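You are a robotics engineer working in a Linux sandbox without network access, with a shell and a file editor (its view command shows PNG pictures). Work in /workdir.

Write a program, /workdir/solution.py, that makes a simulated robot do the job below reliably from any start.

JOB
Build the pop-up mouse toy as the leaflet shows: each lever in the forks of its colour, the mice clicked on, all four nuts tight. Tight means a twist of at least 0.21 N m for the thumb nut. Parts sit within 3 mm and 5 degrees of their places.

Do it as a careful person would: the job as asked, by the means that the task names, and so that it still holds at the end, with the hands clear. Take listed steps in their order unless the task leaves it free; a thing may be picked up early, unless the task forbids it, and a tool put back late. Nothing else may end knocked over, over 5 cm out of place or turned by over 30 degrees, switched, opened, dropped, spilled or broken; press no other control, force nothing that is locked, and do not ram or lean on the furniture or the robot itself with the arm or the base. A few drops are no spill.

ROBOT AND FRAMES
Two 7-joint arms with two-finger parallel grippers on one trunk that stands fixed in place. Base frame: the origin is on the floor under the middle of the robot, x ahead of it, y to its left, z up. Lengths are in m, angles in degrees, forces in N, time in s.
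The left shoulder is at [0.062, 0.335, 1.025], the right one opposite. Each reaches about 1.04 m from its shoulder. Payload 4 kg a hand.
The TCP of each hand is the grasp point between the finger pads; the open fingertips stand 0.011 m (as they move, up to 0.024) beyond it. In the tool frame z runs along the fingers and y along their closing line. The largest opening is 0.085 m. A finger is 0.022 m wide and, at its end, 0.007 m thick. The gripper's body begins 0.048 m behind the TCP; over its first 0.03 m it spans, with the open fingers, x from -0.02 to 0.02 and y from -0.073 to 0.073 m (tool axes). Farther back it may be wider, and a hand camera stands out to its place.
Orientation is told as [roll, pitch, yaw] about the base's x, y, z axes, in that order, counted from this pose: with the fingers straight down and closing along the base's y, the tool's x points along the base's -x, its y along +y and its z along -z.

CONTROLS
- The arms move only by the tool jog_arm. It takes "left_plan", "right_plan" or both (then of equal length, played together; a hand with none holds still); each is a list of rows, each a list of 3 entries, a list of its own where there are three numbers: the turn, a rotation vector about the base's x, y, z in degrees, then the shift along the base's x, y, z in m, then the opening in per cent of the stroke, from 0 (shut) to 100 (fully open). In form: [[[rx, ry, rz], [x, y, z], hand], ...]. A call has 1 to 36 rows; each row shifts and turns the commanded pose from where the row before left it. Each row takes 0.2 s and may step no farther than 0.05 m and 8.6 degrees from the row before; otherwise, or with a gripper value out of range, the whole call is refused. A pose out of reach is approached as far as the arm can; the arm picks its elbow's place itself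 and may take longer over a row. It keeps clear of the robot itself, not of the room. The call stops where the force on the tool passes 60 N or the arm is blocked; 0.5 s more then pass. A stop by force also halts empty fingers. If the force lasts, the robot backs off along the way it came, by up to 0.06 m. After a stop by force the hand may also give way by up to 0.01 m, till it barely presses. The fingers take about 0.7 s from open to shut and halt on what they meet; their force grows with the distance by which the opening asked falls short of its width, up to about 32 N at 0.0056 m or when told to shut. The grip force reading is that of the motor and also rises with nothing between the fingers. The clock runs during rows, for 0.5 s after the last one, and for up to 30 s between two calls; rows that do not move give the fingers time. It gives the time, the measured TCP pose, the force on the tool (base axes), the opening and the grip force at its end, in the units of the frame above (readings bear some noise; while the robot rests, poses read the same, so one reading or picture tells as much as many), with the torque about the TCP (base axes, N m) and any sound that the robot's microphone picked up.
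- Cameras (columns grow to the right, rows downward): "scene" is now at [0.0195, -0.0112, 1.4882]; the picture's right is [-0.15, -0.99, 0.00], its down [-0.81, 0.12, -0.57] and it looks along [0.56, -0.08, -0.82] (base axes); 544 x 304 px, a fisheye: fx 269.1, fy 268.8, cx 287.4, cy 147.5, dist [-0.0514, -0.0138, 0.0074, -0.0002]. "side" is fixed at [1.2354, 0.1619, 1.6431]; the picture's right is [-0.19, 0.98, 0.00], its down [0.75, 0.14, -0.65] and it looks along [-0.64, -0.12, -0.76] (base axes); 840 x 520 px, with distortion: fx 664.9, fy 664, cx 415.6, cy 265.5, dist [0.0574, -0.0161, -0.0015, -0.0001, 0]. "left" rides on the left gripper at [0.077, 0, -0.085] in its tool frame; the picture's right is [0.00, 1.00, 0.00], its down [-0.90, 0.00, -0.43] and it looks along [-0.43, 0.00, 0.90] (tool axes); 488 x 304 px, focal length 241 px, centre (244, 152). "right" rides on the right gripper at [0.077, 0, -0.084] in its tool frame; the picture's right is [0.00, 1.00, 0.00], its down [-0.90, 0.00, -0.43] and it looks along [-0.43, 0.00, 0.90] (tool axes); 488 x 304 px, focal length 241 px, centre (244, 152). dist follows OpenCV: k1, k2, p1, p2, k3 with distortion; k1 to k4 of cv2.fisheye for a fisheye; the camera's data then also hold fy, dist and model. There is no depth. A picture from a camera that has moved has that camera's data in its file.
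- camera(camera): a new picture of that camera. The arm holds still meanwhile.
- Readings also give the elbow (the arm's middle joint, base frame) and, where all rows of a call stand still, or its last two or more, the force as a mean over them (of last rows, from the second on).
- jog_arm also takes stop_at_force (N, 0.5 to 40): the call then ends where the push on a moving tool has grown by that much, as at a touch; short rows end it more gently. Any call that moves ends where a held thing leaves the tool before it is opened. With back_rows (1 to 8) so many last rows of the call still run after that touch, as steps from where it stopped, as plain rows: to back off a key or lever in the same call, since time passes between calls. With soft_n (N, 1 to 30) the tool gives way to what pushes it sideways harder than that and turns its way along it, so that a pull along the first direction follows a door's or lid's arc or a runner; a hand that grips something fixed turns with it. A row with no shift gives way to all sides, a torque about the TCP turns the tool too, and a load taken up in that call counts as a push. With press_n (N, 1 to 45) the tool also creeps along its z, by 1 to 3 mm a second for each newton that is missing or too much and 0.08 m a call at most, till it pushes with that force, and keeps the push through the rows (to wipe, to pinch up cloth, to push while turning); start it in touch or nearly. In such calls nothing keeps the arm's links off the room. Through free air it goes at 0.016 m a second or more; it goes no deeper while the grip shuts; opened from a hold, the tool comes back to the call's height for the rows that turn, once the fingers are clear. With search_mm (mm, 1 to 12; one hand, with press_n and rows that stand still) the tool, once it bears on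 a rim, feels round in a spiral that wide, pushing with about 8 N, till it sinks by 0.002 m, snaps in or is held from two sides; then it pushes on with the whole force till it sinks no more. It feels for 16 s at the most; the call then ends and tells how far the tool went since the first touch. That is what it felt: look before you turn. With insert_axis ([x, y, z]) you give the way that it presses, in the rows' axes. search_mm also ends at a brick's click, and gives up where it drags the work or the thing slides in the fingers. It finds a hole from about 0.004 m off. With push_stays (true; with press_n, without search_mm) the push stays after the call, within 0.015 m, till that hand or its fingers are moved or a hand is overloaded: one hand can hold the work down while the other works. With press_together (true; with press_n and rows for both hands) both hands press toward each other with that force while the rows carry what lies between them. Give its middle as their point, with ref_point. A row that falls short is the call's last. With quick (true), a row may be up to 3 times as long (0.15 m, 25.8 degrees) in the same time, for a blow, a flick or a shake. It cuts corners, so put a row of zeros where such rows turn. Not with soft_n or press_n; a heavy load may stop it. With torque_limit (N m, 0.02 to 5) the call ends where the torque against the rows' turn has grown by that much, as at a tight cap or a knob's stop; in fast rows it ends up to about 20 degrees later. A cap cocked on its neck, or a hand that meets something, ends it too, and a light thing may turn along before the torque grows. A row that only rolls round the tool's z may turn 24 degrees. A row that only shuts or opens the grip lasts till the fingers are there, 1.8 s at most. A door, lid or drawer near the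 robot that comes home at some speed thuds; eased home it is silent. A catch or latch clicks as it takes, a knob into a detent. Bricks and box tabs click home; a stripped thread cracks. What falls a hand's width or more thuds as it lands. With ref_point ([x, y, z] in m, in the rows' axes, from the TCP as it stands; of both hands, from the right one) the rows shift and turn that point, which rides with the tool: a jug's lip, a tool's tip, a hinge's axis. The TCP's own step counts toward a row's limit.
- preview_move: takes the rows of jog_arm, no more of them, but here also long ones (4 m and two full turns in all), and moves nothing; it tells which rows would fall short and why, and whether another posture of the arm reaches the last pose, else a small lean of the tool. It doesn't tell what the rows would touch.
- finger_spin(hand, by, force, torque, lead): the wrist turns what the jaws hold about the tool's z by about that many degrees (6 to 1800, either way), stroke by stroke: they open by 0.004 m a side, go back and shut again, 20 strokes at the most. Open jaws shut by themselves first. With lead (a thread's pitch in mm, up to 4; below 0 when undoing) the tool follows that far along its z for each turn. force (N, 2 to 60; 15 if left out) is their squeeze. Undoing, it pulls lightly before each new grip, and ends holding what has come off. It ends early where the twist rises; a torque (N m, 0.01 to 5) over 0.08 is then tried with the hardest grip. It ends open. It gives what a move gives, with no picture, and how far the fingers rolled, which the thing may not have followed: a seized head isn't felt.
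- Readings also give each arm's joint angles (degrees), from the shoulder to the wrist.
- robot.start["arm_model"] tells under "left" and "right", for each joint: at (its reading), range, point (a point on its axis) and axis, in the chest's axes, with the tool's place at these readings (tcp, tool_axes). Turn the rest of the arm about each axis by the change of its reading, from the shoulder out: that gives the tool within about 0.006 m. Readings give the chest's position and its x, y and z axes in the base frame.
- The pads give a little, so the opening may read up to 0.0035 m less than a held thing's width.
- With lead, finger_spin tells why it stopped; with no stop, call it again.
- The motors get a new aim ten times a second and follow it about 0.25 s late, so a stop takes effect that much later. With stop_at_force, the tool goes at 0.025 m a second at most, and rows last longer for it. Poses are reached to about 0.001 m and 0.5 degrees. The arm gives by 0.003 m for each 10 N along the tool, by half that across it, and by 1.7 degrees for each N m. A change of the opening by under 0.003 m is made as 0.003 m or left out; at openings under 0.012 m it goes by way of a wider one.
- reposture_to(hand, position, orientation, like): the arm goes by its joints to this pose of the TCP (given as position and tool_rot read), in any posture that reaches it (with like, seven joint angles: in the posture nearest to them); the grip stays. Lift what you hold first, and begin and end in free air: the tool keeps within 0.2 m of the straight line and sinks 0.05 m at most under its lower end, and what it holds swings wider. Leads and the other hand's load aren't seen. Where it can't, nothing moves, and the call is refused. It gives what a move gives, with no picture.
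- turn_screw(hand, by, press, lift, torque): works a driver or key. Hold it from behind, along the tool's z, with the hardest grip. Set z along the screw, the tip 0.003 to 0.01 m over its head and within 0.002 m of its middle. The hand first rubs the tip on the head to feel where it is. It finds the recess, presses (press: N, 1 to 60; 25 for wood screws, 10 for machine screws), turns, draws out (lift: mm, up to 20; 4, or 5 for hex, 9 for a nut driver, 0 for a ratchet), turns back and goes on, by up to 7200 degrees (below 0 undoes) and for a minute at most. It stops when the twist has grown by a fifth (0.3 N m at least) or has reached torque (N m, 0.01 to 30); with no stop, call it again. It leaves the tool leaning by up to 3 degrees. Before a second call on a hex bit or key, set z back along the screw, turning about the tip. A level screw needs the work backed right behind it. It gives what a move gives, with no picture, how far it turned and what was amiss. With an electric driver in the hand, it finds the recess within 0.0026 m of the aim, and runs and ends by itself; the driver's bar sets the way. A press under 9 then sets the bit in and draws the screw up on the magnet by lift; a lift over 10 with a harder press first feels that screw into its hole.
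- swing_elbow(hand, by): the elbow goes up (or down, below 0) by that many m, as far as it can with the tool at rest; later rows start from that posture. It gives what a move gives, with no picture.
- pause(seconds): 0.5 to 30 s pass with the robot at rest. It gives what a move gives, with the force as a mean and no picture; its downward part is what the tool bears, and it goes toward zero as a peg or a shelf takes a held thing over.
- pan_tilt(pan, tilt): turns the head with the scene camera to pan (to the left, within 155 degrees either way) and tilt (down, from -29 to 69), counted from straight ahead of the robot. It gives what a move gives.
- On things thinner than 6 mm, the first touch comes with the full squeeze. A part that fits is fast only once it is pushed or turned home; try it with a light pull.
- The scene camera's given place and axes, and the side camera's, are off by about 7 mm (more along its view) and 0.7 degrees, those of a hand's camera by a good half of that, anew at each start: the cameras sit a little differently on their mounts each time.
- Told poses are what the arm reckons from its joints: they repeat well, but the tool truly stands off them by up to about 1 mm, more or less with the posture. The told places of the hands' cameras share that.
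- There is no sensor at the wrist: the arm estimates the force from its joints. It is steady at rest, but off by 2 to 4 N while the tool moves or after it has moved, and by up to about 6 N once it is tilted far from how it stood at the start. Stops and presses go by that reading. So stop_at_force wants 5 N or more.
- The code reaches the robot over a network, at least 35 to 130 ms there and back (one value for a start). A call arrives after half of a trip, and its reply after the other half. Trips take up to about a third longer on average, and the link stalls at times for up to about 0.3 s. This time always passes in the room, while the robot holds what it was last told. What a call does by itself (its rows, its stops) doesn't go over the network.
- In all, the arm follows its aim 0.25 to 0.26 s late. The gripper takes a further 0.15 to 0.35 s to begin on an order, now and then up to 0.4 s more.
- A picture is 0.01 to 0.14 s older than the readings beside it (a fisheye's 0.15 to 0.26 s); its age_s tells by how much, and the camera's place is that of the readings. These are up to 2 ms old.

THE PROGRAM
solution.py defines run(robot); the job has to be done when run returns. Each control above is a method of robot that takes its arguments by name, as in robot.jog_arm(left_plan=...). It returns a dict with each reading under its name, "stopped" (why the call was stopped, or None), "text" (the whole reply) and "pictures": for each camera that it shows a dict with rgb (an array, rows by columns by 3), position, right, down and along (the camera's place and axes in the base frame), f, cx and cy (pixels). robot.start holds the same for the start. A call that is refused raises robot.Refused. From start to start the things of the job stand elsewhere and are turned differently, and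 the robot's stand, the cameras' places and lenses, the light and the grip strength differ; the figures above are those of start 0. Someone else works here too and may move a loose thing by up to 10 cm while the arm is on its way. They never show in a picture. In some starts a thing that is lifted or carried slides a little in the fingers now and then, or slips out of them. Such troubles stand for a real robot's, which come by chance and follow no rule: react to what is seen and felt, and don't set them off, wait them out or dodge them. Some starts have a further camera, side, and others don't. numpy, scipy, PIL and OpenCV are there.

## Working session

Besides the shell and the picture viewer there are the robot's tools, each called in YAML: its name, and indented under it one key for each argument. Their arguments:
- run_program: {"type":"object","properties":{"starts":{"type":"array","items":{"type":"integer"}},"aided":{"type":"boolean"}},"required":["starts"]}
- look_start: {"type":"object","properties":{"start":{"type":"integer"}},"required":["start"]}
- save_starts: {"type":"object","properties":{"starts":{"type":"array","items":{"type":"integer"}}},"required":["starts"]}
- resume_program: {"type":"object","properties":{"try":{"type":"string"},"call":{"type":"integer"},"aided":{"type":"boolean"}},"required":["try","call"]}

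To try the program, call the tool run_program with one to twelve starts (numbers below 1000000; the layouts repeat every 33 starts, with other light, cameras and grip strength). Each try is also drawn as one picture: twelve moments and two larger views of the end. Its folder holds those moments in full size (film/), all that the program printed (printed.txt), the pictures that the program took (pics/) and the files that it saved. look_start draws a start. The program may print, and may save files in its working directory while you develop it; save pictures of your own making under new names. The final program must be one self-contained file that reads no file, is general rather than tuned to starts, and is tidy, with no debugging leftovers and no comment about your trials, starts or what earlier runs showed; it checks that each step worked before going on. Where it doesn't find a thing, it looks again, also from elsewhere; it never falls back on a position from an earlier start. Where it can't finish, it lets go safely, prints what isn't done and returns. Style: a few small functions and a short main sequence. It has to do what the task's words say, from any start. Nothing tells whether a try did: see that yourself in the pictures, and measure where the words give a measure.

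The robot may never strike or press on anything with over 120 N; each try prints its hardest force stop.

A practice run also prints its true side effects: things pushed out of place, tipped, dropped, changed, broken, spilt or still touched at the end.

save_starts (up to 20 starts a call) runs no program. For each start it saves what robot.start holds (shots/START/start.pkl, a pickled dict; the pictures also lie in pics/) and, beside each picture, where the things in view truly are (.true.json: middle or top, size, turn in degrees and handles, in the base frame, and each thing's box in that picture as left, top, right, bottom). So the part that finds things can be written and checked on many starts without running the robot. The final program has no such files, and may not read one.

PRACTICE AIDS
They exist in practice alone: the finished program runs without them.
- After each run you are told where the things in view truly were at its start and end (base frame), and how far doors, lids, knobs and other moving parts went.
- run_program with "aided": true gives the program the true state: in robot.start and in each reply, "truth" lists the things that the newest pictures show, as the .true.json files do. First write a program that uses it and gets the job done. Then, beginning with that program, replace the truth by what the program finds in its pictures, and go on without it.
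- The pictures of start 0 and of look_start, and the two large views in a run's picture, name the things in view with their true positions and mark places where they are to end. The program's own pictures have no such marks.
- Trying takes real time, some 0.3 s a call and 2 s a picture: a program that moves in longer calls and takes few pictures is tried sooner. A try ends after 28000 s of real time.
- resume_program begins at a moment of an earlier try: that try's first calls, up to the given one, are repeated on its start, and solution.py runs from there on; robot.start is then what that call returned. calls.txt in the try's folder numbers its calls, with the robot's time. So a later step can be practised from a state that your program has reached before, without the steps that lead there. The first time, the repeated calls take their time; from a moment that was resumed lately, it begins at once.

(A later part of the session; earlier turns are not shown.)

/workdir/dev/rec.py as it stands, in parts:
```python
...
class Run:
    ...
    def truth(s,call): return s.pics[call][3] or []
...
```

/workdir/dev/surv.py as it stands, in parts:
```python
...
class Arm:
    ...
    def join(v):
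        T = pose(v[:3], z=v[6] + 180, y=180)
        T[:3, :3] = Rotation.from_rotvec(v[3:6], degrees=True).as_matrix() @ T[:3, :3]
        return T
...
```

```bash
cd /workdir; for s in 141 142 144 154 155; do echo "# $s"; grep "finger\b\|finger [lr]\|^misfit.*nut" runs/021_start$s/log.txt | sed "s/ q\[[^]]*\]//; s/{[^}]*}//; s/ r\[[^]]*\]//; s/^misfit \(.* nut\).*across/\1 across/" | grep "STOP\|across" | cut -c1-250; done; grep -h "^misfit" runs/021*/log.txt runs/023*/log.txt | awk '{for(i=1;i<=NF;i++){if($i=="across")a=$(i+1); if($i=="up")u=$(i+1); if($i=="turn")t=$(i+1)} if(a>2||u>2||t>2.8) print}' | cut -c1-200
```

```text
# 141
  #588 t1214 finger l   p[678.6 183.2 855.7] F[-1.0 0.0 -0.1] M[-0.16 -0.18 0.16] g43.2 STOP the twist at the wrist rose to the torque asked for fingers rolled: 398.0 | strokes: 6 | stopped: the twist at the wrist rose to the torque asked for
rear left nut across 1.0 up 0.0 turn 0.5 fast True err[13.0 291.4 74.7] yaw92.2 tilt 0.7/24
  #673 t1560 finger r   p[687.2 -25.9 857.7] F[0.0 -0.4 2.1] M[0.09 0.08 0.07] g42.4 STOP the twist at the wrist rose to the torque asked for fingers rolled: 501.0 | strokes: 5 | stopped: the twist at the wrist rose to the torque asked for
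rear right nut across 0.7 up -0.2 turn 0.1 fast True err[0.3 -0.6 1.3] yaw-43.4 tilt 0.6/0
  #691 t1776 finger l   p[609.7 177.7 856.0] F[0.8 0.0 -2.1] M[-0.12 0.21 0.13] g42.4 STOP the twist at the wrist rose to the torque asked for fingers rolled: 553.0 | strokes: 6 | stopped: the twist at the wrist rose to the torque asked for
front left nut across 1.0 up -0.1 turn 0.4 fast True err[0.5 0.8 0.3] yaw46.7 tilt 0.6/0
  #709 t1991 finger r   p[617.1 -31.0 856.6] F[-0.9 0.7 1.8] M[-0.09 0.00 0.15] g43.2 STOP the twist at the wrist rose to the torque asked for fingers rolled: 373.0 | strokes: 5 | stopped: the twist at the wrist rose to the torque asked for
front right nut across 0.3 up 0.0 turn 0.5 fast True err[-67.2 -3.7 1.2] yaw75.5 tilt 0.9/0
# 142
  #416 t916 finger l   p[656.4 14.3 858.0] F[-0.9 -0.7 -0.3] M[-0.09 -0.21 0.05] g41.9 STOP the twist at the wrist rose to the torque asked for fingers rolled: 398.0 | strokes: 5 | stopped: the twist at the wrist rose to the torque asked for
rear left nut across 0.3 up -0.1 turn 0.6 fast True err[-0.3 1.4 -1.2] yaw-44.3 tilt 0.5/0
  #435 t1124 finger r   p[654.3 -195.5 854.6] F[2.1 -0.4 -1.6] M[-0.11 0.32 0.20] g41.9 STOP the twist at the wrist rose to the torque asked for fingers rolled: 322.0 | strokes: 4 | stopped: the twist at the wrist rose to the torque asked for
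rear right nut across 0.3 up -0.1 turn 0.6 fast True err[-3.0 -209.4 0.5] yaw-45.9 tilt 0.8/0
  #453 t1328 finger r   p[589.3 12.9 857.2] F[1.2 -0.6 -0.5] M[-0.01 0.11 0.09] g41.9 STOP the twist at the wrist rose to the torque asked for fingers rolled: 502.0 | strokes: 5 | stopped: the twist at the wrist rose to the torque asked for
front left nut across 0.3 up -0.0 turn 1.0 fast True err[-67.9 0.3 0.6] yaw-119.7 tilt 0.8/0
  #522 t1630 finger r   p[583.7 -194.3 859.4] F[1.2 -0.9 -0.5] M[0.04 0.22 0.22] g43.2 STOP the twist at the wrist rose to the torque asked for fingers rolled: 332.0 | strokes: 4 | stopped: the twist at the wrist rose to the torque asked for
front right nut across 0.1 up 0.0 turn 0.5 fast True err[0.1 -1.1 0.6] yaw-43.8 tilt 0.2/0
# 144
  #486 t1079 finger l   p[705.8 71.0 857.5] F[2.4 -0.3 1.5] M[0.03 0.32 -0.11] g42.4 STOP the twist at the wrist rose to the torque asked for fingers rolled: 322.0 | strokes: 4 | stopped: the twist at the wrist rose to the torque asked for
rear left nut across 1.2 up 0.1 turn 1.2 fast True err[155.0 445.5 73.2] yaw-176.2 tilt 1.4/0
  #504 t1294 finger r   p[697.8 -139.3 857.3] F[-0.4 0.1 0.4] M[-0.12 -0.11 -0.03] g43.5 STOP the twist at the wrist rose to the torque asked for fingers rolled: 373.0 | strokes: 5 | stopped: the twist at the wrist rose to the torque asked for
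rear right nut across 1.2 up 0.0 turn 0.6 fast True err[-2.0 0.2 -0.3] yaw44.9 tilt 0.9/0
  #533 t1527 finger l   p[638.4 73.0 856.5] F[1.2 0.0 1.6] M[0.08 0.08 -0.15] g42.4 STOP the twist at the wrist rose to the torque asked for fingers rolled: 502.0 | strokes: 5 | stopped: the twist at the wrist rose to the torque asked for
front left nut across 1.1 up -1.5 turn 0.9 fast True err[-57.0 212.0 -0.8] yaw-105.9 tilt 0.5/0
  #566 t1768 finger r   p[626.6 -137.2 857.1] F[0.3 1.2 0.3] M[-0.20 0.08 -0.05] g43.5 STOP the twist at the wrist rose to the torque asked for fingers rolled: 476.0 | strokes: 5 | stopped: the twist at the wrist rose to the torque asked for
front right nut across 1.2 up -0.0 turn 0.4 fast True err[-0.9 1.5 0.4] yaw-134.5 tilt 1.4/0
# 154
  #443 t928 finger l   p[675.9 213.3 857.0] F[-0.3 2.0 0.2] M[-0.28 0.09 0.20] g42.4 STOP the twist at the wrist rose to the torque asked for fingers rolled: 322.0 | strokes: 4 | stopped: the twist at the wrist rose to the torque asked for
rear left nut across 0.9 up -0.0 turn 0.7 fast True err[194.1 229.4 78.7] yaw-125.6 tilt 1.1/0
  #461 t1132 finger l   p[678.6 4.5 857.5] F[1.5 0.2 -0.7] M[0.11 0.20 0.15] g43.2 STOP the twist at the wrist rose to the torque asked for fingers rolled: 510.0 | strokes: 5 | stopped: the twist at the wrist rose to the torque asked for
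rear right nut across 0.6 up -0.2 turn 0.2 fast True err[0.5 0.7 0.9] yaw135.2 tilt 0.7/0
  #490 t1366 finger l   p[607.3 210.4 856.9] F[-0.9 0.5 -0.2] M[0.03 0.04 0.08] g42.4 STOP the twist at the wrist rose to the torque asked for fingers rolled: 321.0 | strokes: 4 | stopped: the twist at the wrist rose to the torque asked for
front left nut across 0.8 up -0.1 turn 0.4 fast True err[-70.1 207.8 -0.4] yaw-143.1 tilt 0.6/0
  #589 t1710 finger r   p[609.4 3.3 858.4] F[-0.1 0.6 -2.8] M[-0.02 0.03 0.00] g43.2 STOP the twist at the wrist rose to the torque asked for fingers rolled: 501.0 | strokes: 5 | stopped: the twist at the wrist rose to the torque asked for
front right nut across 2.7 up -0.0 turn 0.6 fast True err[1.3 -1.2 0.7] yaw-134.9 tilt 0.4/180
# 155
  #442 t934 finger l   p[712.4 86.8 858.1] F[0.3 -0.8 0.0] M[0.10 0.17 0.05] g43.2 STOP the twist at the wrist rose to the torque asked for fingers rolled: 511.0 | strokes: 5 | stopped: the twist at the wrist rose to the torque asked for
rear left nut across 0.7 up 0.0 turn 0.5 fast True err[-216.1 355.9 78.3] yaw50.2 tilt 0.2/0
  #461 t1153 finger r   p[716.2 -122.7 855.3] F[1.7 -1.4 -1.0] M[0.08 0.36 0.13] g42.0 STOP the twist at the wrist rose to the torque asked for fingers rolled: 553.0 | strokes: 6 | stopped: the twist at the wrist rose to the torque asked for
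rear right nut across 1.0 up 0.2 turn 0.4 fast True err[-211.0 146.3 78.8] yaw-164.5 tilt 0.1/0
  #490 t1384 finger l   p[643.8 83.3 856.5] F[0.8 -1.0 0.7] M[0.20 0.17 -0.10] g42.0 STOP the twist at the wrist rose to the torque asked for fingers rolled: 502.0 | strokes: 5 | stopped: the twist at the wrist rose to the torque asked for
front left nut across 1.2 up -0.1 turn 0.4 fast True err[-0.4 0.0 -0.4] yaw179.9 tilt 0.9/0
  #508 t1601 finger r   p[648.1 -123.7 857.0] F[0.9 -1.7 -1.1] M[0.04 0.21 0.11] g42.0 STOP the twist at the wrist rose to the torque asked for fingers rolled: 543.0 | strokes: 6 | stopped: the twist at the wrist rose to the torque asked for
front right nut across 0.8 up -0.1 turn 0.7 fast True err[-0.3 0.5 0.3] yaw89.9 tilt 0.5/0
misfit mouse on the green lever [0.3 -1.5 -0.1 0.2 -1.0 3.1] across 0.6 up -0.1 turn 4.1 fast True err[0.1 -1.0 -1.0] yaw1.1 tilt 1.1/0
misfit mouse on the white lever [0.7 -0.0 0.2 1.0 0.8 2.6] across 0.1 up 0.2 turn 3.3 fast True err[0.4 -0.9 -1.2] yaw1.6 tilt 1.8/0
misfit mouse on the red lever [-0.3 -0.2 -0.1 3.5 -1.9 -1.4] across 0.6 up -0.1 turn 4.2 fast True err[-0.6 -0.9 -1.5] yaw-1.3 tilt 3.9/2
misfit mouse on the red lever [-0.7 0.3 0.1 2.6 -1.3 0.5] across 0.9 up 0.1 turn 3.0 fast True err[-0.6 -1.1 -1.5] yaw-0.5 tilt 2.9/2
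misfit mouse on the white lever [-0.9 0.8 -0.0 -1.3 2.8 0.8] across 0.4 up -0.0 turn 3.1 fast True err[-0.3 -0.9 -0.5] yaw-0.2 tilt 3.1/3
misfit front right nut [1.4 -2.3 -0.0 -0.5 0.3 -112.8] across 2.7 up -0.0 turn 0.6 fast True err[1.3 -1.2 0.7] yaw-134.9 tilt 0.4/180
misfit mouse on the green lever [0.5 -0.5 -0.0 -3.2 -1.4 -0.1] across 0.6 up -0.0 turn 3.5 fast True err[-0.5 0.2 -1.2] yaw0.4 tilt 3.6/4
misfit mouse on the blue lever [-1.2 0.5 0.2 -1.0 5.8 -0.6] across 1.4 up 0.2 turn 5.9 fast True err[-0.0 0.5 -0.3] yaw0.2 tilt 6.0/6
misfit rear left nut [3.0 1.4 0.0 -0.8 0.6 119.0] across 3.3 up 0.0 turn 1.0 fast True err[3.6 2.1 -7.2] yaw-179.6 tilt 1.0/0
misfit rear right nut [-3.2 -2.0 0.1 -0.1 -0.4 -150.3] across 3.7 up 0.1 turn 0.4 fast True err[-3.3 -1.8 -7.3] yaw-0.2 tilt 0.2/0
misfit front left nut [2.2 1.2 0.0 0.4 1.2 -150.8] across 2.5 up 0.0 turn 1.3 fast True err[-65.3 0.5 -6.6] yaw-89.7 tilt 1.0/0
misfit front right nut [-0.0 2.7 -0.0 -0.0 0.2 12.9] across 2.7 up -0.0 turn 0.2 fast True err[-67.6 2.2 -6.2] yaw162.9 tilt 0.5/0
misfit rear left nut [-1.7 2.2 0.1 0.3 0.6 -29.4] across 2.8 up 0.1 turn 0.7 fast True err[106.9 416.7 73.4] yaw-54.2 tilt 0.4/0
misfit rear right nut [3.4 0.8 -0.1 0.9 -0.4 -60.3] across 3.5 up -0.1 turn 1.0 fast True err[3.8 -0.8 -9.4] yaw-135.1 tilt 1.1/0
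misfit front left nut [1.8 1.2 0.2 -1.5 -0.5 116.8] across 2.2 up 0.2 turn 1.6 fast True err[-68.3 208.0 -9.7] yaw41.2 tilt 0.7/0
misfit front right nut [-0.0 2.3 -0.0 0.4 0.3 104.7] across 2.3 up -0.0 turn 0.5 fast True err[0.7 2.4 -7.6] yaw-1.1 tilt 0.8/0
```

```bash
cd /workdir/dev; export OMP_NUM_THREADS=1 OPENBLAS_NUM_THREADS=1; grep -l "turn 5.9" ../runs/02[13]*/log.txt; f=$(grep -l "turn 5.9" ../runs/02[13]*/log.txt); grep -B42 -A32 "turn 5.9" $f | grep -v settle | sed "s/ q\[[^]]*\]//; s/ M\[[^]]*\]//" | cut -c1-170; cat > fin.py <<'E'
# fin.py RUN...: true tilts and yaws at the last looks
from rec import *
for run in sys.argv[1:]:
    r=Run(run); T={}
    for c in sorted(r.pics)[-8:]:
        for t in r.truth(c): T[t['name'],tuple(np.round(np.array(t['centre'])/.01))]=t
    print(run,' '.join(f"{t['name'][:3]}:{t['tilt']}/{t['yaw']:.0f}" for t in T.values() if t['centre'][2]>.785 and 'nut' not in t['name'] and 'spacer' not in t['name']))
E
python fin.py 021_start14{1,2,4} 021_start15{4,5} 023_start14{7,8}
```

```text
../runs/023_start145/log.txt
see_part mouse [513.4 -373.2 755.0 0.0 0.0 47.1] d[-2.6 2.8 0.0][0.0 0.0 107.1] err[-0.6 -1.2 0.7] yaw-0.9 tilt 0.0/0
see_around 0.1s spacer tray d[0.7 -0.8 1.0][-0.1 -0.1 -0.0]
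plan 0.3s mouse right w22 pick [513.4 -373.2 781.5 -180.0 0.0 47.1] lean 0 put [639.3 -99.3 828.0 179.8 -0.4 -6.1] lean 0 final True
- grip
  #704 t1400 jog_ar r 6  p[513.7 -372.9 831.0] r[0.1 0.1 -133.0] F[0.1 -0.6 0.3] g36.0  
  #705 t1400 jog_ar r 2  p[513.3 -373.6 806.3] r[-0.2 -0.1 -133.0] F[-0.4 -3.1 -0.3] g36.0  
  #706 t1403 jog_ar r 8 {'stop_at_force': 7} p[513.3 -373.1 782.1] r[-0.2 -0.1 -133.0] F[0.6 -0.9 1.4] g36.0  
  #707 t1404 jog_ar r 3  p[513.3 -373.1 782.2] r[-0.2 -0.1 -133.0] F[1.0 -0.8 1.6] g21.9  
- line_up
  #708 t1407 jog_ar r 12  p[638.8 -98.9 886.8] r[0.3 0.2 174.2] F[-1.0 -2.2 0.1] g21.9  
see_held [638.7 -99.0 860.0 -0.3 -0.2 -5.0] d[-0.2 0.1 -0.3][-0.0 -0.0 0.8] score 0.54 err[-0.4 0.1 0.7] yaw0.0 tilt 0.4/1
see_base [619.9 -74.1 749.9 0.0 0.1 -6.3] d[-0.4 0.7 -0.3][0.2 0.2 -0.0] err[-0.0 -0.1 -0.1] yaw-0.3 tilt 0.1/0
see_mounted blue lever [0.0 0.2 0.0 0.0 0.0 0.1] err[-0.3 -0.0 -0.0] yaw-0.1 tilt 0.1/0
  #710 t1410 jog_ar r 4  p[639.6 -98.9 849.1] r[0.1 0.0 173.2] F[0.2 0.2 -0.8] g21.9  
see_held [639.3 -98.8 822.4 -0.1 -0.0 -5.4] d[-0.1 0.0 0.0][-0.0 -0.0 0.6] score 0.50 err[0.3 0.2 1.0] yaw0.6 tilt 0.1/0
see_base [620.1 -74.3 750.0 -0.1 0.1 -6.3] d[0.2 -0.2 0.1][-0.1 0.0 -0.0] err[0.2 -0.3 0.0] yaw-0.3 tilt 0.1/0
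see_mounted blue lever [0.1 0.5 -0.0 0.0 -0.0 0.1] err[0.1 0.1 0.1] yaw-0.2 tilt 0.1/0
- lower
  #712 t1412 jog_ar r 2  p[640.5 -99.3 842.0] r[0.1 0.0 172.3] F[0.9 -0.3 -0.1] g21.9  
  #713 t1414 jog_ar r 12 {'stop_at_force': 6} p[640.7 -99.1 833.9] r[0.1 -0.1 172.3] F[-0.2 -0.5 0.6] g21.9 STOP row 10 (right hand) touch 
over mouse [0.6 -0.0 6.1]
- click_home
  #714 t1415 jog_ar r 2  p[639.8 -98.8 833.9] r[0.1 0.0 172.3] F[0.8 -0.9 0.9] g21.9  
  #715 t1416 jog_ar r 1  p[639.9 -98.9 833.8] r[-0.2 -0.2 172.7] F[0.4 -0.4 3.4] g21.9  
  #716 t1417 jog_ar r 1  p[640.0 -98.8 833.7] r[-0.1 -0.2 172.7] F[-1.2 -1.4 6.6] g21.9  
  #717 t1418 jog_ar r 1  p[640.1 -98.8 833.2] r[0.0 0.0 172.2] F[-0.8 -1.0 9.0] g21.9  
  #718 t1418 jog_ar r 1  p[640.2 -98.8 832.3] r[0.1 0.1 172.2] F[0.4 -1.3 11.7] g21.9  
  #719 t1419 jog_ar r 1  p[640.5 -99.0 831.9] r[-0.1 -0.5 172.3] F[0.6 -1.1 13.3] g21.9  
  #720 t1420 jog_ar r 1  p[640.5 -98.9 828.9] r[0.1 -0.1 172.3] F[2.5 -1.4 12.6] g21.9  heard: snap
  #721 t1421 jog_ar r 3  p[640.3 -99.0 829.0] r[0.1 -0.1 172.3] F[2.2 -1.1 2.4] g21.9  
- let_go
  #722 t1422 jog_ar r 3  p[640.3 -99.1 829.0] r[0.1 -0.1 172.3] F[1.9 -1.2 1.8] g32.0  
  #723 t1424 jog_ar r 4  p[640.3 -98.5 864.6] r[0.1 -0.1 172.3] F[-0.7 -1.8 0.3] g32.0  
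  #724 t1426 jog_ar r 4  p[640.2 -99.5 878.7] r[0.1 -0.1 172.4] F[0.4 -1.4 0.8] g85.2  
see_base [620.2 -74.0 750.0 -0.1 0.1 -6.2] d[0.1 0.3 -0.1][-0.1 0.0 0.1] err[0.3 0.0 -0.1] yaw-0.2 tilt 0.2/0
see_part mouse [638.6 -98.6 801.1 -1.1 5.9 -6.8] d[-1.2 0.3 0.1][-0.4 5.9 -0.6] err[-0.0 0.5 -0.3] yaw0.2 tilt 6.0/6
misfit mouse on the blue lever [-1.2 0.5 0.2 -1.0 5.8 -0.6] across 1.4 up 0.2 turn 5.9 fast True err[-0.0 0.5 -0.3] yaw0.2 tilt 6.0/6
inspect mouse on the blue lever False
- approach
plan 0.0s mouse right w22 pick [638.6 -98.6 827.6 180.0 0.0 15.7] lean 0 put [640.0 -98.5 827.4 179.9 0.2 16.4] lean 0 final True
  #726 t1429 jog_ar r 6  p[638.6 -98.8 878.3] r[0.1 -0.1 -164.4] F[1.6 -2.3 -1.6] g85.2  
see_base [620.3 -74.5 750.0 -0.2 0.0 -6.2] d[0.0 -0.4 0.0][-0.1 -0.1 0.0] err[0.3 -0.3 -0.0] yaw-0.2 tilt 0.2/0
see_part mouse [638.9 -99.2 801.1 -0.3 4.8 -7.7] d[0.3 -0.6 0.0][0.3 4.8 -0.9] err[0.0 -0.3 -0.3] yaw-0.7 tilt 4.8/6
see_around 0.0s
plan 0.0s mouse right w22 pick [641.1 -99.3 827.5 -178.5 4.5 14.9] lean 5 put [640.0 -98.5 827.4 179.9 0.2 16.4] lean 0 final True
- grip
  #728 t1431 jog_ar r 4  p[641.0 -99.6 877.1] r[-1.7 -4.7 -165.0] F[0.8 -1.2 -1.3] g36.4  
  #729 t1432 jog_ar r 2  p[641.2 -99.2 852.0] r[-1.4 -4.5 -165.0] F[0.7 -1.5 0.5] g36.4  
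  #730 t1434 jog_ar r 8 {'stop_at_force': 7} p[640.8 -99.2 827.8] r[-1.4 -4.5 -165.0] F[-0.1 -0.7 1.5] g36.4  
  #731 t1436 jog_ar r 3  p[640.8 -99.3 827.9] r[-1.4 -4.5 -165.0] F[-0.2 -0.8 1.7] g21.6  
- click_home
over mouse [0.8 -0.8 0.5]
  #732 t1437 jog_ar r 2  p[639.6 -99.5 827.9] r[-0.1 -0.3 -163.6] F[-0.4 -1.0 0.7] g21.6  
- let_go
  #733 t1438 jog_ar r 3  p[639.6 -99.4 827.9] r[-0.1 -0.3 -163.6] F[-0.4 -1.0 0.7] g36.0  
  #734 t1440 jog_ar r 4  p[640.8 -98.9 863.4] r[-0.1 -0.3 -163.6] F[-2.7 -1.4 -0.1] g36.0  
  #735 t1442 jog_ar r 4  p[640.5 -98.5 877.7] r[-0.1 -0.2 -163.6] F[-0.4 -0.9 0.8] g84.8  
see_base [620.2 -74.6 750.0 -0.3 0.0 -6.2] d[-0.1 -0.1 0.0][-0.0 0.0 0.0] err[0.2 -0.4 -0.0] yaw-0.2 tilt 0.3/0
see_part mouse [639.2 -99.2 801.0 0.1 0.4 -6.3] d[-0.6 -0.2 -0.0][0.4 0.3 -0.2] err[-0.7 -0.2 -0.3] yaw-1.3 tilt 0.4/1
misfit mouse on the blue lever [-0.4 0.4 -0.0 0.4 0.3 -0.1] across 0.6 up -0.0 turn 0.5 fast True err[-0.7 -0.2 -0.3] yaw-1.3 tilt 0.4/1
inspect mouse on the blue lever True
== mouse on the white lever (state at call 736, t1442)
!! build: Mishap no mouse is to be seen
021_start141 toy:0/-87 red:0/-88 gre:0/-88 blu:0/-88 whi:0/-88 che:0/-88 mou:0/-88 mou:0/-88 mou:0/-88 mou:0/-86 mou:0/-87 mou:0/-87 red:0/-88 whi:0/-88 toy:0/-88 mou:0/-88
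021_start142 toy:0/-91 red:0/-91 gre:0/-93 blu:0/-92 whi:0/-91 che:0/-91 mou:0/-90 mou:0/-92 mou:0/-91 mou:0/-91 toy:0/-91 mou:0/-91
021_start144 toy:0/-93 red:0/-93 gre:0/-92 blu:0/-93 whi:0/-93 che:0/-93 mou:0/-93 mou:0/-94 mou:0/-92 mou:0/-92 blu:0/-93 che:0/-93 mou:0/-92
021_start154 toy:0/-89 red:0/-91 gre:0/-89 blu:0/-89 whi:0/-89 che:0/-89 mou:0/-89 mou:0/-91 mou:0/-90 mou:0/-89 mou:0/-91 mou:0/-89
021_start155 toy:0/-89 red:0/-88 gre:0/-89 blu:0/-89 whi:0/-89 che:0/-89 mou:0/-89 mou:0/-89 mou:0/-89 mou:0/-89 mou:0/-89
023_start147 toy:0/-89 red:0/-89 gre:0/-89 blu:0/-89 whi:0/-89 che:0/-89 mou:0/-90 mou:0/-88 mou:0/-90 mou:0/-89
023_start148 toy:0/-90 red:0/-91 gre:0/-89 blu:0/-90 whi:0/-89 che:0/-89 mou:0/-89 mou:0/-91 mou:0/-92 mou:1/-90 toy:0/-89 mou:0/-92 mou:0/-91 mou:0/-89 che:0/-89 mou:0/-89 mou:0/-91
```

```bash
cd /workdir; ls; ls dev runs; wc -l src/*; cat dev/build.sh
```

```text
__pycache__
dev
log.txt
pics
runs
shots
solution.py
src
start0
dev:
b1.py
b2.py
ba.py
base.py
bias.py
bias2.py
build.sh
cal2.npy
cal2b.npy
chaos.py
crop.py
ed.py
ev.py
exp.py
fin.py
fing.py
fingE.npy
fingW.npy
hooks.py
lg.sh
lib.py
m1.py
m2.py
measure.py
mont.py
old_geom.py
ortho.py
p1.py
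plot.py
q1.py
q2.py
q3.py
q4.py
q5.py
q6.py
q7.py
q8.py
q9.py
quick.py
r1.py
r2.py
r3.py
r4.py
rec.py
refine.py
s1.py
s2.py
s3.py
s4.py
s5.py
s6.py
s7.py
sh.sh
surv.py
syn.py
syn0.py
syn1.py
syn2.py
syn3.py
syn4.py
tab.py
up.py
v1.py
world018_start138.pkl
world018_start139.pkl
world019_start152.pkl
world019_start162.pkl
world100.pkl
world101.pkl
world104.pkl
world107.pkl
world110.pkl
world119.pkl
world122.pkl
world123.pkl
world125.pkl
world128.pkl
world129.pkl
world131.pkl
worldx.pkl

runs:
002_start1
004_start0
005_start2
006_start30
007_start99
008_start100
008_start101
008_start104
008_start107
008_start110
008_start119
008_start122
008_start123
008_start125
008_start128
008_start129
008_start131
009_start101
010_start101
011_start100
011_start101
011_start104
012_start104
013_start104
014_start101
015_start101
016_start132
016_start133
016_start134
016_start135
016_start136
016_start137
017_start132
017_start134
017_start137
018_start138
018_start139
018_start140
018_start156
019_start137
019_start152
019_start161
019_start162
020_start161
021_start141
021_start142
021_start143
021_start144
021_start154
021_start155
022_start143
023_start145
023_start146
023_start147
023_start148
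024_start146
  172 src/a_geom.py
  232 src/b_parts.py
  178 src/c_vision.py
  195 src/d_find.py
  190 src/e_arm.py
  252 src/f_bench.py
  443 src/g_job.py
 1662 total
#!/bin/bash
# build.sh [final | RUNDIR CALL] [extra.py]
cd /workdir; cat src/[a-z]_*.py > solution.py
if [ "$1" != final ]; then
  cat dev/hooks.py >> solution.py
  if [ -n "$2" ]; then python -c "
import pickle,base64,sys
rec,sts=pickle.load(open('$1/rec.pkl','rb')); lk={e[1]:e for e in rec if e[0]=='look'}
st=(*sts[$2],None) if $2 in sts else (lk[$2][5],None,(lk[$2][2],lk[$2][3],lk[$2][4],lk[$2][6],lk[$2][7]))
print('RESUME=',base64.b64encode(pickle.dumps(st)))" >> solution.py; else echo 'RESUME=None' >> solution.py; fi
  [ -n "$3" ] && cat $3 >> solution.py
fi
python -m py_compile solution.py && wc -l solution.py
```

```bash
cd /workdir; cat src/g_job.py
```

```text
# ---------------------------------------------------------------- looking closely
def levelled(T):
    return pose(T[:3, 3], z=heading(T[:3, 0]))


def see_base(bench, view):
    """Finds the base anew in a close view."""
    guess = levelled(bench.base.pose)
    guess[2, 3] = TABLE
    guesses = [turned(guess, UP * turn, view.tool[:3, 3]) for turn in (0, -2.5, 2.5)]
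    for kind in bench.guises:
        others = [t for t in bench.screens(bench.base, view) if kind is BASE or t.kind is not BOARD]
        seen = settle(kind, guesses, [view], others, play=2, lift=0.4)
        if likely(seen):
            return bench.set_base(seen.pose)
    raise Mishap("the base has moved")


def see_stud(bench, arm, seat, view):
    """Places the base by the tip of one stud, since the board has play on them."""
    guess = bench.base.pose @ pose(seat.pose[:3, 3] * [1, 1, 0])
    seen = fit(STUD_TIP, guess, [view], (0.7, 0.7, 0.02, 0.02, 0.02, 0.02), [arm.held], (2, 1.5, 1.2))
    bench.set_base(shifted(bench.base.pose, (seen - guess)[:3, 3]))


def see_loose(bench, part, view):
    """A part as a close view shows it, set flat on its floor if it is near that."""
    kind, others = part.kind, bench.screens(part, view)
    floor, bottom = bench.floor(part.middle), part.cloud[:, 2].min()
    ground = np.r_[part.middle[:2], floor if bottom < floor + 7 * MM else bottom]
    guess = levelled(part.pose) if kind is SPACER and part.tilt < 25 else part.pose
    guesses = [[guess]] + [[kind.resting(T, ground) for T in turns] for turns in (STANDING, ON_FLANK, ON_NOSE) if kind is MOUSE]
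    seen = max((settle(kind, poses, [view], others, lift=1) for poses in guesses), key=lambda thing: thing.score - thing.tilt / 1800)
    level = seen.tilt < 9 and kind not in LEVERS
    flat = kind.resting(levelled(seen.pose) if level else seen.pose, np.r_[seen.middle[:2], bench.floor(seen.middle)])
    drop, sight = (moved(flat, kind.shape.middle) - seen.middle)[2], seen.middle - view.eye
    if abs(drop) > 5 * MM:
        return seen
    flat = fit(kind.shape, shifted(flat, sight * [1, 1, 0] * drop / sight[2]), [view], (3, 3, 0.1, 0.3, 0.3, 5), others, (2, 1.5, 1.2))
    return Thing(kind, flat, seen.score)


def see_fitted(bench, part, seat, view):
    """A part on its seat: quite home, unless a higher or crooked pose fits the view clearly better."""
    see_base(bench, view)
    kind, home, others = part.kind, nearest(seat_poses(bench, seat), part.pose), bench.screens(part, view)
    snug = settle(kind, [home], [view], others, play=0.8, lift=0.05, tilt=1.5 if kind is MOUSE else 0.3)
    guesses = [shifted(home, UP * k * seat.entry) for k in (0, 0.5, 1)]
    proud = settle(kind, guesses, [view], others, play=1.2, lift=1.5, tilt=4 if kind in LEVERS else 1)
    return snug if snug.score > proud.score - 0.05 else proud


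def see_part(bench, part, view):
    seat = seat_of(bench, part)
    seen = see_fitted(bench, part, seat, view) if seat else see_loose(bench, part, view)
    if not likely(seen):
        part.fast = False
        bench.mirages += [] if seat else [part.middle]
        raise Mishap(f"the {part.kind.name} is not where it was")
    part.pose = seen.pose


def see_around(bench, part, view):
    """Places what lies beside a part by the same view, since the grip depends on the gaps between them."""
    for thing in bench.trays + bench.loose:
        if thing is not part and thing.distance(part.cloud).min() < 0.025 and not seat_of(bench, thing):
            seen = settle(thing.kind, [thing.pose], [view], bench.screens(thing, view), lift=1, tilt=0.2)
            if seen.score > 0.62 and thing.distance(seen.cloud).max() < 0.008:
                thing.pose = seen.pose


def see_held(arm, view):
    """Measures how the part sits in the fingers: as it was gripped, unless another pose fits the view clearly better."""
    def seen(T, pitch):
        T = fit(part.shape, T, [view], (1, 0.5, 1, pitch / 2, pitch, 4 if part.kind is MOUSE else 0.7), about=about, axes=tool[:3, :3])
        return Thing(part.kind, T, likeness(part.shape, T, [view])[0])

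    part, tool = arm.held, arm.tool
    about = moved(tool, mm(0, 0, 18))
    spins = (0, -10, 10, -20, 20, -30, 30) if part.kind is MOUSE else (0,)
    starts = [shifted(turned(part.pose @ pose(z=spin), tool[:3, 1] * pitch, about), -UP * sag * MM)
              for sag, pitch, spin in product((0, 3, 6), (0, -6, 6), spins)]
    kept, slid = seen(part.pose, 0.4), max((seen(T, 1.5) for T in starts), key=lambda thing: thing.score)
    doubt = 0.03 + 3 * norm(slid.middle - kept.middle)
    held = kept if kept.score > slid.score - doubt else slid
    if held.score < 0.38:
        raise Mishap(f"the {part.kind.name} sits askew in the fingers")
    part.pose, arm.hold = held.pose, inv(held.pose) @ tool


def see_mounted(bench, part, seat, view):
    """Measures how a part lies in the play of its seat."""
    local = inv(bench.base.pose) @ part.pose
    guess = bench.base.pose @ pose(np.r_[local[:2, 3], seat.pose[2, 3]], z=heading(local[:3, 0]))
    part.pose = fit(part.shape, guess, [view], (1, 1, 0.02, 0.02, 0.02, 2), bench.screens(part, view), (2, 1.5, 1.2), axes=guess[:3, :3])


# ---------------------------------------------------------------- taking and setting down
def perch(bench, arm, T):
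    """A pose over T from which the open hand can look without touching anything."""
    obstacles = bench.obstacles()
    for height in np.arange(0.05, 0.15, 0.01):
        P = arm.raised(T, height)
        if bench.clearance(P, 85, obstacles) > 0.012 - 1e-6 or height > 0.135:
            return P


def elbow_room(bench, part, T, width):
    """The opening with which the fingers pass a part and keep off its neighbours."""
    obstacles = bench.obstacles(part)
    room = min(bench.clearance(T, width + 6, obstacles), 3 * MM) - 0.3 * MM
    openings = range(width + 6, width + (7 if part is bench.base else 15), 2)
    return max(opening for opening in openings if bench.clearance(T, opening, obstacles) > room)


def approach(bench, part, *wishes):
    """Looks at a part from over the place of the grip, until the planned move holds good."""
    move = bench.plan(part, *wishes)
    for looks in range(4):
        arm, aimed = move.arm, move.pick
        bench.use(arm)
        arm.opening = 85
        bench.shunned.append(aimed)
        arm.travel(perch(bench, arm, aimed))
        bench.shunned.pop()
        if looks < 3:
            view = arm.look()
            if view.bare(part.cloud, bench.screens(part, view)).mean() > 0.3:
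                see_part(bench, part, view)
            see_around(bench, part, view)
            move = bench.plan(part, *wishes)
        if move.arm is arm and norm((move.pick - aimed)[:3, 3]) < 0.025 and norm(turn_between(aimed, move.pick)) < 35:
            return move


def descend(bench, arm, part, T, opening):
    """Brings the fingers down beside a part."""
    bench.shunned.append(T)
    arm.opening = opening
    arm.move(arm.raised(T, max((arm.aim - T)[2, 3], 0.03)), rest=3)
    arm.move(shifted(T, 0.025 * unit(UP - T[2, 1] * T[:3, 1])), step=0.02)
    if arm.move(T, step=0.004, stop_at_force=7):
        if arm.over(T) > 3 * MM:
            raise Mishap(f"the fingers met something beside the {part.kind.name}")
        arm.rise(1.5 * MM)


def grip(bench, arm, part, T, width):
    arm.width = width
    descend(bench, arm, part, T, elbow_room(bench, part, T, width))
    arm.set_opening(0)
    if not -5 < arm.gap - width < 3.5:
        raise Mishap(f"the fingers missed the {part.kind.name}")
    bench.shunned.pop()


def nudge(bench, arm, part, move):
    descend(bench, arm, part, move.pick, 0)
    arm.move(move.put, step=0.003, stop_at_force=7)
    arm.move(shifted(arm.aim, 3 * MM * unit((move.pick - move.put)[:3, 3])))
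    arm.rise(0.035)
    part.pose = move.target


def carry(arm, T):
    arm.travel(T)
    if arm.gap < arm.width - 6:
        raise Mishap(f"the {arm.held.kind.name} slipped out")


def let_go(bench, arm):
    part, arm.held = arm.held, None
    arm.set_opening(elbow_room(bench, part, arm.tool, arm.width))
    back = arm.aim @ pose(mm(0, 0, -12))
    arm.follow([[back], [arm.raised(back, 0.023)]], step=0.012, rest=1)


def set_down(bench, arm, target, T):
    """Sets the held part on a free spot, with the tool near T."""
    part = arm.held
    drop = arm.lowest(T, arm.width + 4) - bench.floor(target[:3, 3]) - 0.3 * MM
    carry(arm, arm.raised(T, 0.03 - min(drop, 0)))
    if arm.move(shifted(T, -UP * drop), step=0.003, stop_at_force=6):
        arm.rise(1 * MM)
    let_go(bench, arm)
    if angle(target[:3, 2], UP) < 20:
        part.pose = target


def fetch(bench, part, *wishes):
    """Takes a part with a hold that suits a goal; first frees it, or changes the hold on the table, if need be."""
    for _ in range(7):
        move = approach(bench, part, *wishes)
        arm = move.arm
        if not move.width:
            nudge(bench, arm, part, move)
            continue
        grip(bench, arm, part, move.pick, move.width)
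        arm.held, arm.hold, arm.origin, arm.clicked = part, inv(move.held) @ move.pick, move.pick, False
        if move.final:
            return move
        set_down(bench, arm, move.target, move.put)
    raise Mishap(f"the {part.kind.name} does not come right")


def put_aside(bench, part):
    move = fetch(bench, part)
    set_down(bench, move.arm, move.target, move.put)
    if part.tilt > 20 or part.kind is BOARD:
        raise Mishap(f"the {part.kind.name} has been tipped over and is to be found anew")


# ---------------------------------------------------------------- the steps of the leaflet
TORQUE = 0.36  # N m, for the nuts
FEELERS = [moved(turn, mm(r, 0, 0)) for r, step in ((0, 360), (1.1, 60), (2.1, 30), (3.1, 30)) for turn in circle(step)]


def nearest(poses, T):
    return min(poses, key=lambda P: norm(P - T))


def seat_poses(bench, seat):
    place = bench.seated[seat.on].pose @ inv(seat.on.pose) if seat.on in bench.seated else bench.base.pose
    return [place @ seat.pose @ turn for turn in seat.turns]


def misfit(bench, part, seat):
    """How far a part is from its seat: across and up (m), and turned (degrees)."""
    off = inv(nearest(seat_poses(bench, seat), part.pose)) @ part.pose
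    lean = angle(off[:3, 2], UP)
    return norm(off[:2, 3]), off[2, 3], min(lean, 180 - lean) if seat.kind in (SPACER, NUT) else norm(turn_between(np.eye(4), off))


def seat_of(bench, part):
    """The free seat on which a part is already, if not yet home."""
    for seat in SEATS:
        if seat.kind is part.kind and seat not in bench.seated and part.tilt < 25:
            across, up, _ = misfit(bench, part, seat)
            if across < (0.015 if part.fast else 0.006) and -0.007 < up < seat.entry + 0.004:
                return seat


def make_room(bench):
    """Clears the toy's ground, and draws the base near enough for the hands to stand upright over its studs."""
    def reached(shift):
        def easy(seat, arms):
            tools = np.array([shifted(T, shift + UP * seat.entry) for T in seat_poses(bench, seat)])[:, None] @ seat.kind.tools
            tools = tools[angle(tools[..., :3, 2], -UP) < 3]
            return min(arm.effort(tools, 0.035).min() for arm in arms) < 1.8
        return all(easy(seat, bench.arms) for seat in STEPS[4]) and easy(LID, bench.arms[1:])

    if bench.stuck % 4 == 3:
        bench.stuck, bench.slide = bench.stuck + 1, mm(40, 0, 0)
        draw_base(bench)
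        raise Mishap("the toy has been pushed back to show what lies under its paddles")
    shifts = [mm(-x, 0, 0) for x in (0, *range(10, 190, 5))]
    bench.slide = next((shift for shift in shifts if reached(shift + mm(8, 0, 0) * shift.any())), shifts[-1])
    for part in sorted(bench.loose, key=lambda part: -part.middle[2]):
        near = bench.site().query(part.cloud[:, :2])[0].min() < (0.004 if part.kind in LEVERS else 0.018)
        behind = moved(inv(bench.base.pose), part.middle)[0] > 0.07 and bench.slide[0] < -0.02
        if near and not behind and part.kind is not BOARD and not seat_of(bench, part):
            put_aside(bench, part)
    if bench.slide.any():
        draw_base(bench)


def draw_base(bench):
    move = bench.plan(bench.base, [bench.base.pose], direct=True)
    arm, hold = move.arm, inv(bench.base.pose) @ move.pick
    bench.use(arm)
    arm.opening = 85
    arm.travel(arm.aloft(move.pick))
    see_base(bench, arm.look())
    grip(bench, arm, bench.base, bench.base.pose @ hold, move.width)
    arm.move(shifted(arm.aim, bench.slide), step=0.008, rest=1, loaded=True)
    arm.move(arm.tool, rest=1, loaded=True)
    bench.set_base(levelled(arm.tool @ inv(hold)))
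    arm.set_opening(move.width + 6)
    arm.move(arm.aloft(arm.aim), step=0.02)
    arm.set_opening(85)
    see_base(bench, arm.look())
    bench.slide = np.zeros(3)


def line_up(bench, arm, seat, target):
    """Brings the held part over its seat by sight; gives the tool's pose for the seated part."""
    carry(arm, arm.aloft(shifted(target @ arm.hold, UP * seat.hover)))
    for _ in range(3):
        view = arm.look()
        see_held(arm, view)
        see_base(bench, view)
        if seat.on:
            see_mounted(bench, bench.seated[seat.on], seat.on, view)
        if seat.kind is NUT:
            see_stud(bench, arm, seat, view)
        T = nearest(seat_poses(bench, seat), target) @ arm.hold
        hover = shifted(T, UP * seat.hover)
        if norm((hover - arm.tool)[:3, 3]) < 0.012:
            break
        if arm.move(hover, step=0.02, rest=1):
            raise Mishap(f"the {seat.name} was lost over its seat")
    return T


def lower(arm, seat, T):
    """Lowers the held part into its seat; where it catches at the mouth, feels round for the way in."""
    heights = [seat.entry] * 2
    for offset in FEELERS:
        arm.move(shifted(T, offset + UP * (seat.entry + 0.004)), step=0.01, rest=1)
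        arm.move(shifted(T, offset + UP * max(seat.entry - 0.02, -2 * MM)), step=0.0015, stop_at_force=6)
        if arm.gap < arm.width - 6:
            raise Mishap(f"the {seat.name} slipped out")
        if arm.over(T) < seat.bite + min(sorted(heights)[-2] - seat.entry, 2.5 * MM):  # the part may hang lower than it seemed
            return shifted(T, offset)
        heights.append(arm.over(T))
    raise Mishap(f"the {seat.name} does not go in")


def slide_home(bench, arm, seat, T):
    """Slides a part down its seat; where it sticks, a little aside and harder."""
    for force, offset, turn in zip(range(7, 22), FEELERS, cycle((0, 0.3, -0.3, 0))):
        if arm.over(T) > 2 * MM:
            aside = shifted(turned(T, UP * turn, T[:3, 3]), 0.7 * offset)
            arm.move(shifted(aside, UP * (arm.over(T) + MM)))
            arm.move(shifted(aside, -UP * MM), step=0.003, stop_at_force=force)
    arm.move(arm.tool, loaded=True)
    let_go(bench, arm)


def click_home(bench, arm, seat, T):
    """Pushes a mouse on until it clicks; what the grip cannot push, the shut fingertips do."""
    part = arm.held
    arm.move(shifted(T, UP * arm.over(T)), step=0.002, rest=1)
    if not part.fast:
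        arm.press(T, 35, 3 * MM)
    nose = moved(T @ inv(arm.hold), mm(0, 0, 27.5))
    let_go(bench, arm)
    if not part.fast and not arm.clicked:
        T = shifted(T, nose - moved(T, mm(0, 0, fingertip(0))))
        arm.set_opening(0)
        arm.move(shifted(T, UP * 0.012), step=0.01, rest=1)
        arm.press(T, 47, 4 * MM)
        part.fast = abs(arm.over(T)) < 2.5 * MM
        arm.rise(3 * MM)
        arm.set_opening(30)
        arm.rise(0.01)
    part.fast |= arm.clicked


def screw_home(bench, arm, seat, T):
    """Spins a nut down until it is tight. The strokes may drag the base a little."""
    def spin(by, **limit):
        stopped = arm.call("finger_spin", hand=arm.side, by=by, lead=1.25 * np.sign(by), **limit)
        arm.aim = arm.tool
        return stopped or ""

    part, start = arm.held, arm.tool
    if part.fast:
        spin(-540)
    for _ in range(6):
        stopped = spin(1800, torque=TORQUE)
        if stopped:
            break
        if arm.over(T) < 2 * MM:
            arm.rise(2 * MM - arm.over(T))
    part.fast, arm.held = "torque" in stopped, None
    bench.set_base(shifted(bench.base.pose, (arm.tool - start)[:3, 3] * [1, 1, 0]))
    arm.set_opening(arm.width + 12)
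    arm.rise(0.035)


def inspect(bench, arm, part, seat):
    """Looks at a part that was just fitted; tells whether it sits as it should."""
    part.pose = nearest(seat_poses(bench, seat), part.pose)
    arm.opening = 85
    arm.move(perch(bench, arm, shifted(arm.aim, -UP * 0.035)), rest=3)
    see_part(bench, part, arm.look())
    across, up, turn = misfit(bench, part, seat)
    return max(across, up) < 3 * MM and turn < 3.5 and (part.fast or part.kind not in (MOUSE, NUT))


def build(bench, seat, finish):
    """Brings a part of the right kind to a seat and fits it there."""
    parts = [part for part in bench.loose if part.kind is seat.kind]
    if not parts:
        bench.stuck += 1
        raise Mishap(f"no {seat.kind.name} is to be seen")
    part = min(parts, key=lambda part: norm(part.middle - moved(bench.base.pose, seat.pose[:3, 3])))
    if tumbled(part) or part.kind in (MOUSE, BOARD) and part.tilt > 30:
        put_aside(bench, part)
    for _ in range(3):
        goals = seat_poses(bench, seat)
        mending = part.kind in (MOUSE, SPACER, NUT) and seat_of(bench, part) is seat
        if mending:
            part.pose = shifted(levelled(part.pose), UP * max(-misfit(bench, part, seat)[1], 0))
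        move = fetch(bench, part, [nearest(goals, part.pose)] if mending else goals, seat.lean, mending)
        arm, T = move.arm, move.put
        if not mending:
            T = lower(arm, seat, line_up(bench, arm, seat, move.target))
        arm.origin = None
        finish(bench, arm, seat, T)
        if inspect(bench, arm, part, seat):
            bench.loose.remove(part)
            bench.seated[seat], bench.stuck = part, 0
            return
    raise Mishap(f"the {seat.name} does not sit right")


def assemble(bench):
    make_room(bench)
    for step, finish in zip(STEPS, (slide_home, click_home, slide_home, slide_home, screw_home)):
        for seat in step:
            if seat not in bench.seated:
                build(bench, seat, finish)


def clear_hands(bench):
    """Puts back what a hand still carries, and takes both hands home."""
    for arm in sorted(bench.arms, key=lambda arm: -norm(arm.aim - arm.home)):
        origin, arm.origin = arm.origin, None
        if arm.held and origin is not None and arm.gap > arm.width - 6:
            with suppress(Mishap):
                set_down(bench, arm, origin @ inv(arm.hold), origin)
        arm.held = None
        arm.set_opening(max(arm.opening, arm.gap + 6))
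        arm.straighten()


def run(robot):
    bench, setbacks = Bench(robot), Counter()
    while len(bench.seated) < len(SEATS) and setbacks[len(bench.seated)] < 8:
        try:
            clear_hands(bench)
            bench.survey()
            assemble(bench)
        except (Mishap, robot.Refused, ValueError) as trouble:
            setbacks[len(bench.seated)] += 1
            print(f"Looking over the table again: {trouble}.")
    clear_hands(bench)
    undone = [seat.name for seat in SEATS if seat not in bench.seated]
    print("Not fitted: " + ", ".join(undone) if undone else "The toy is built.")
```

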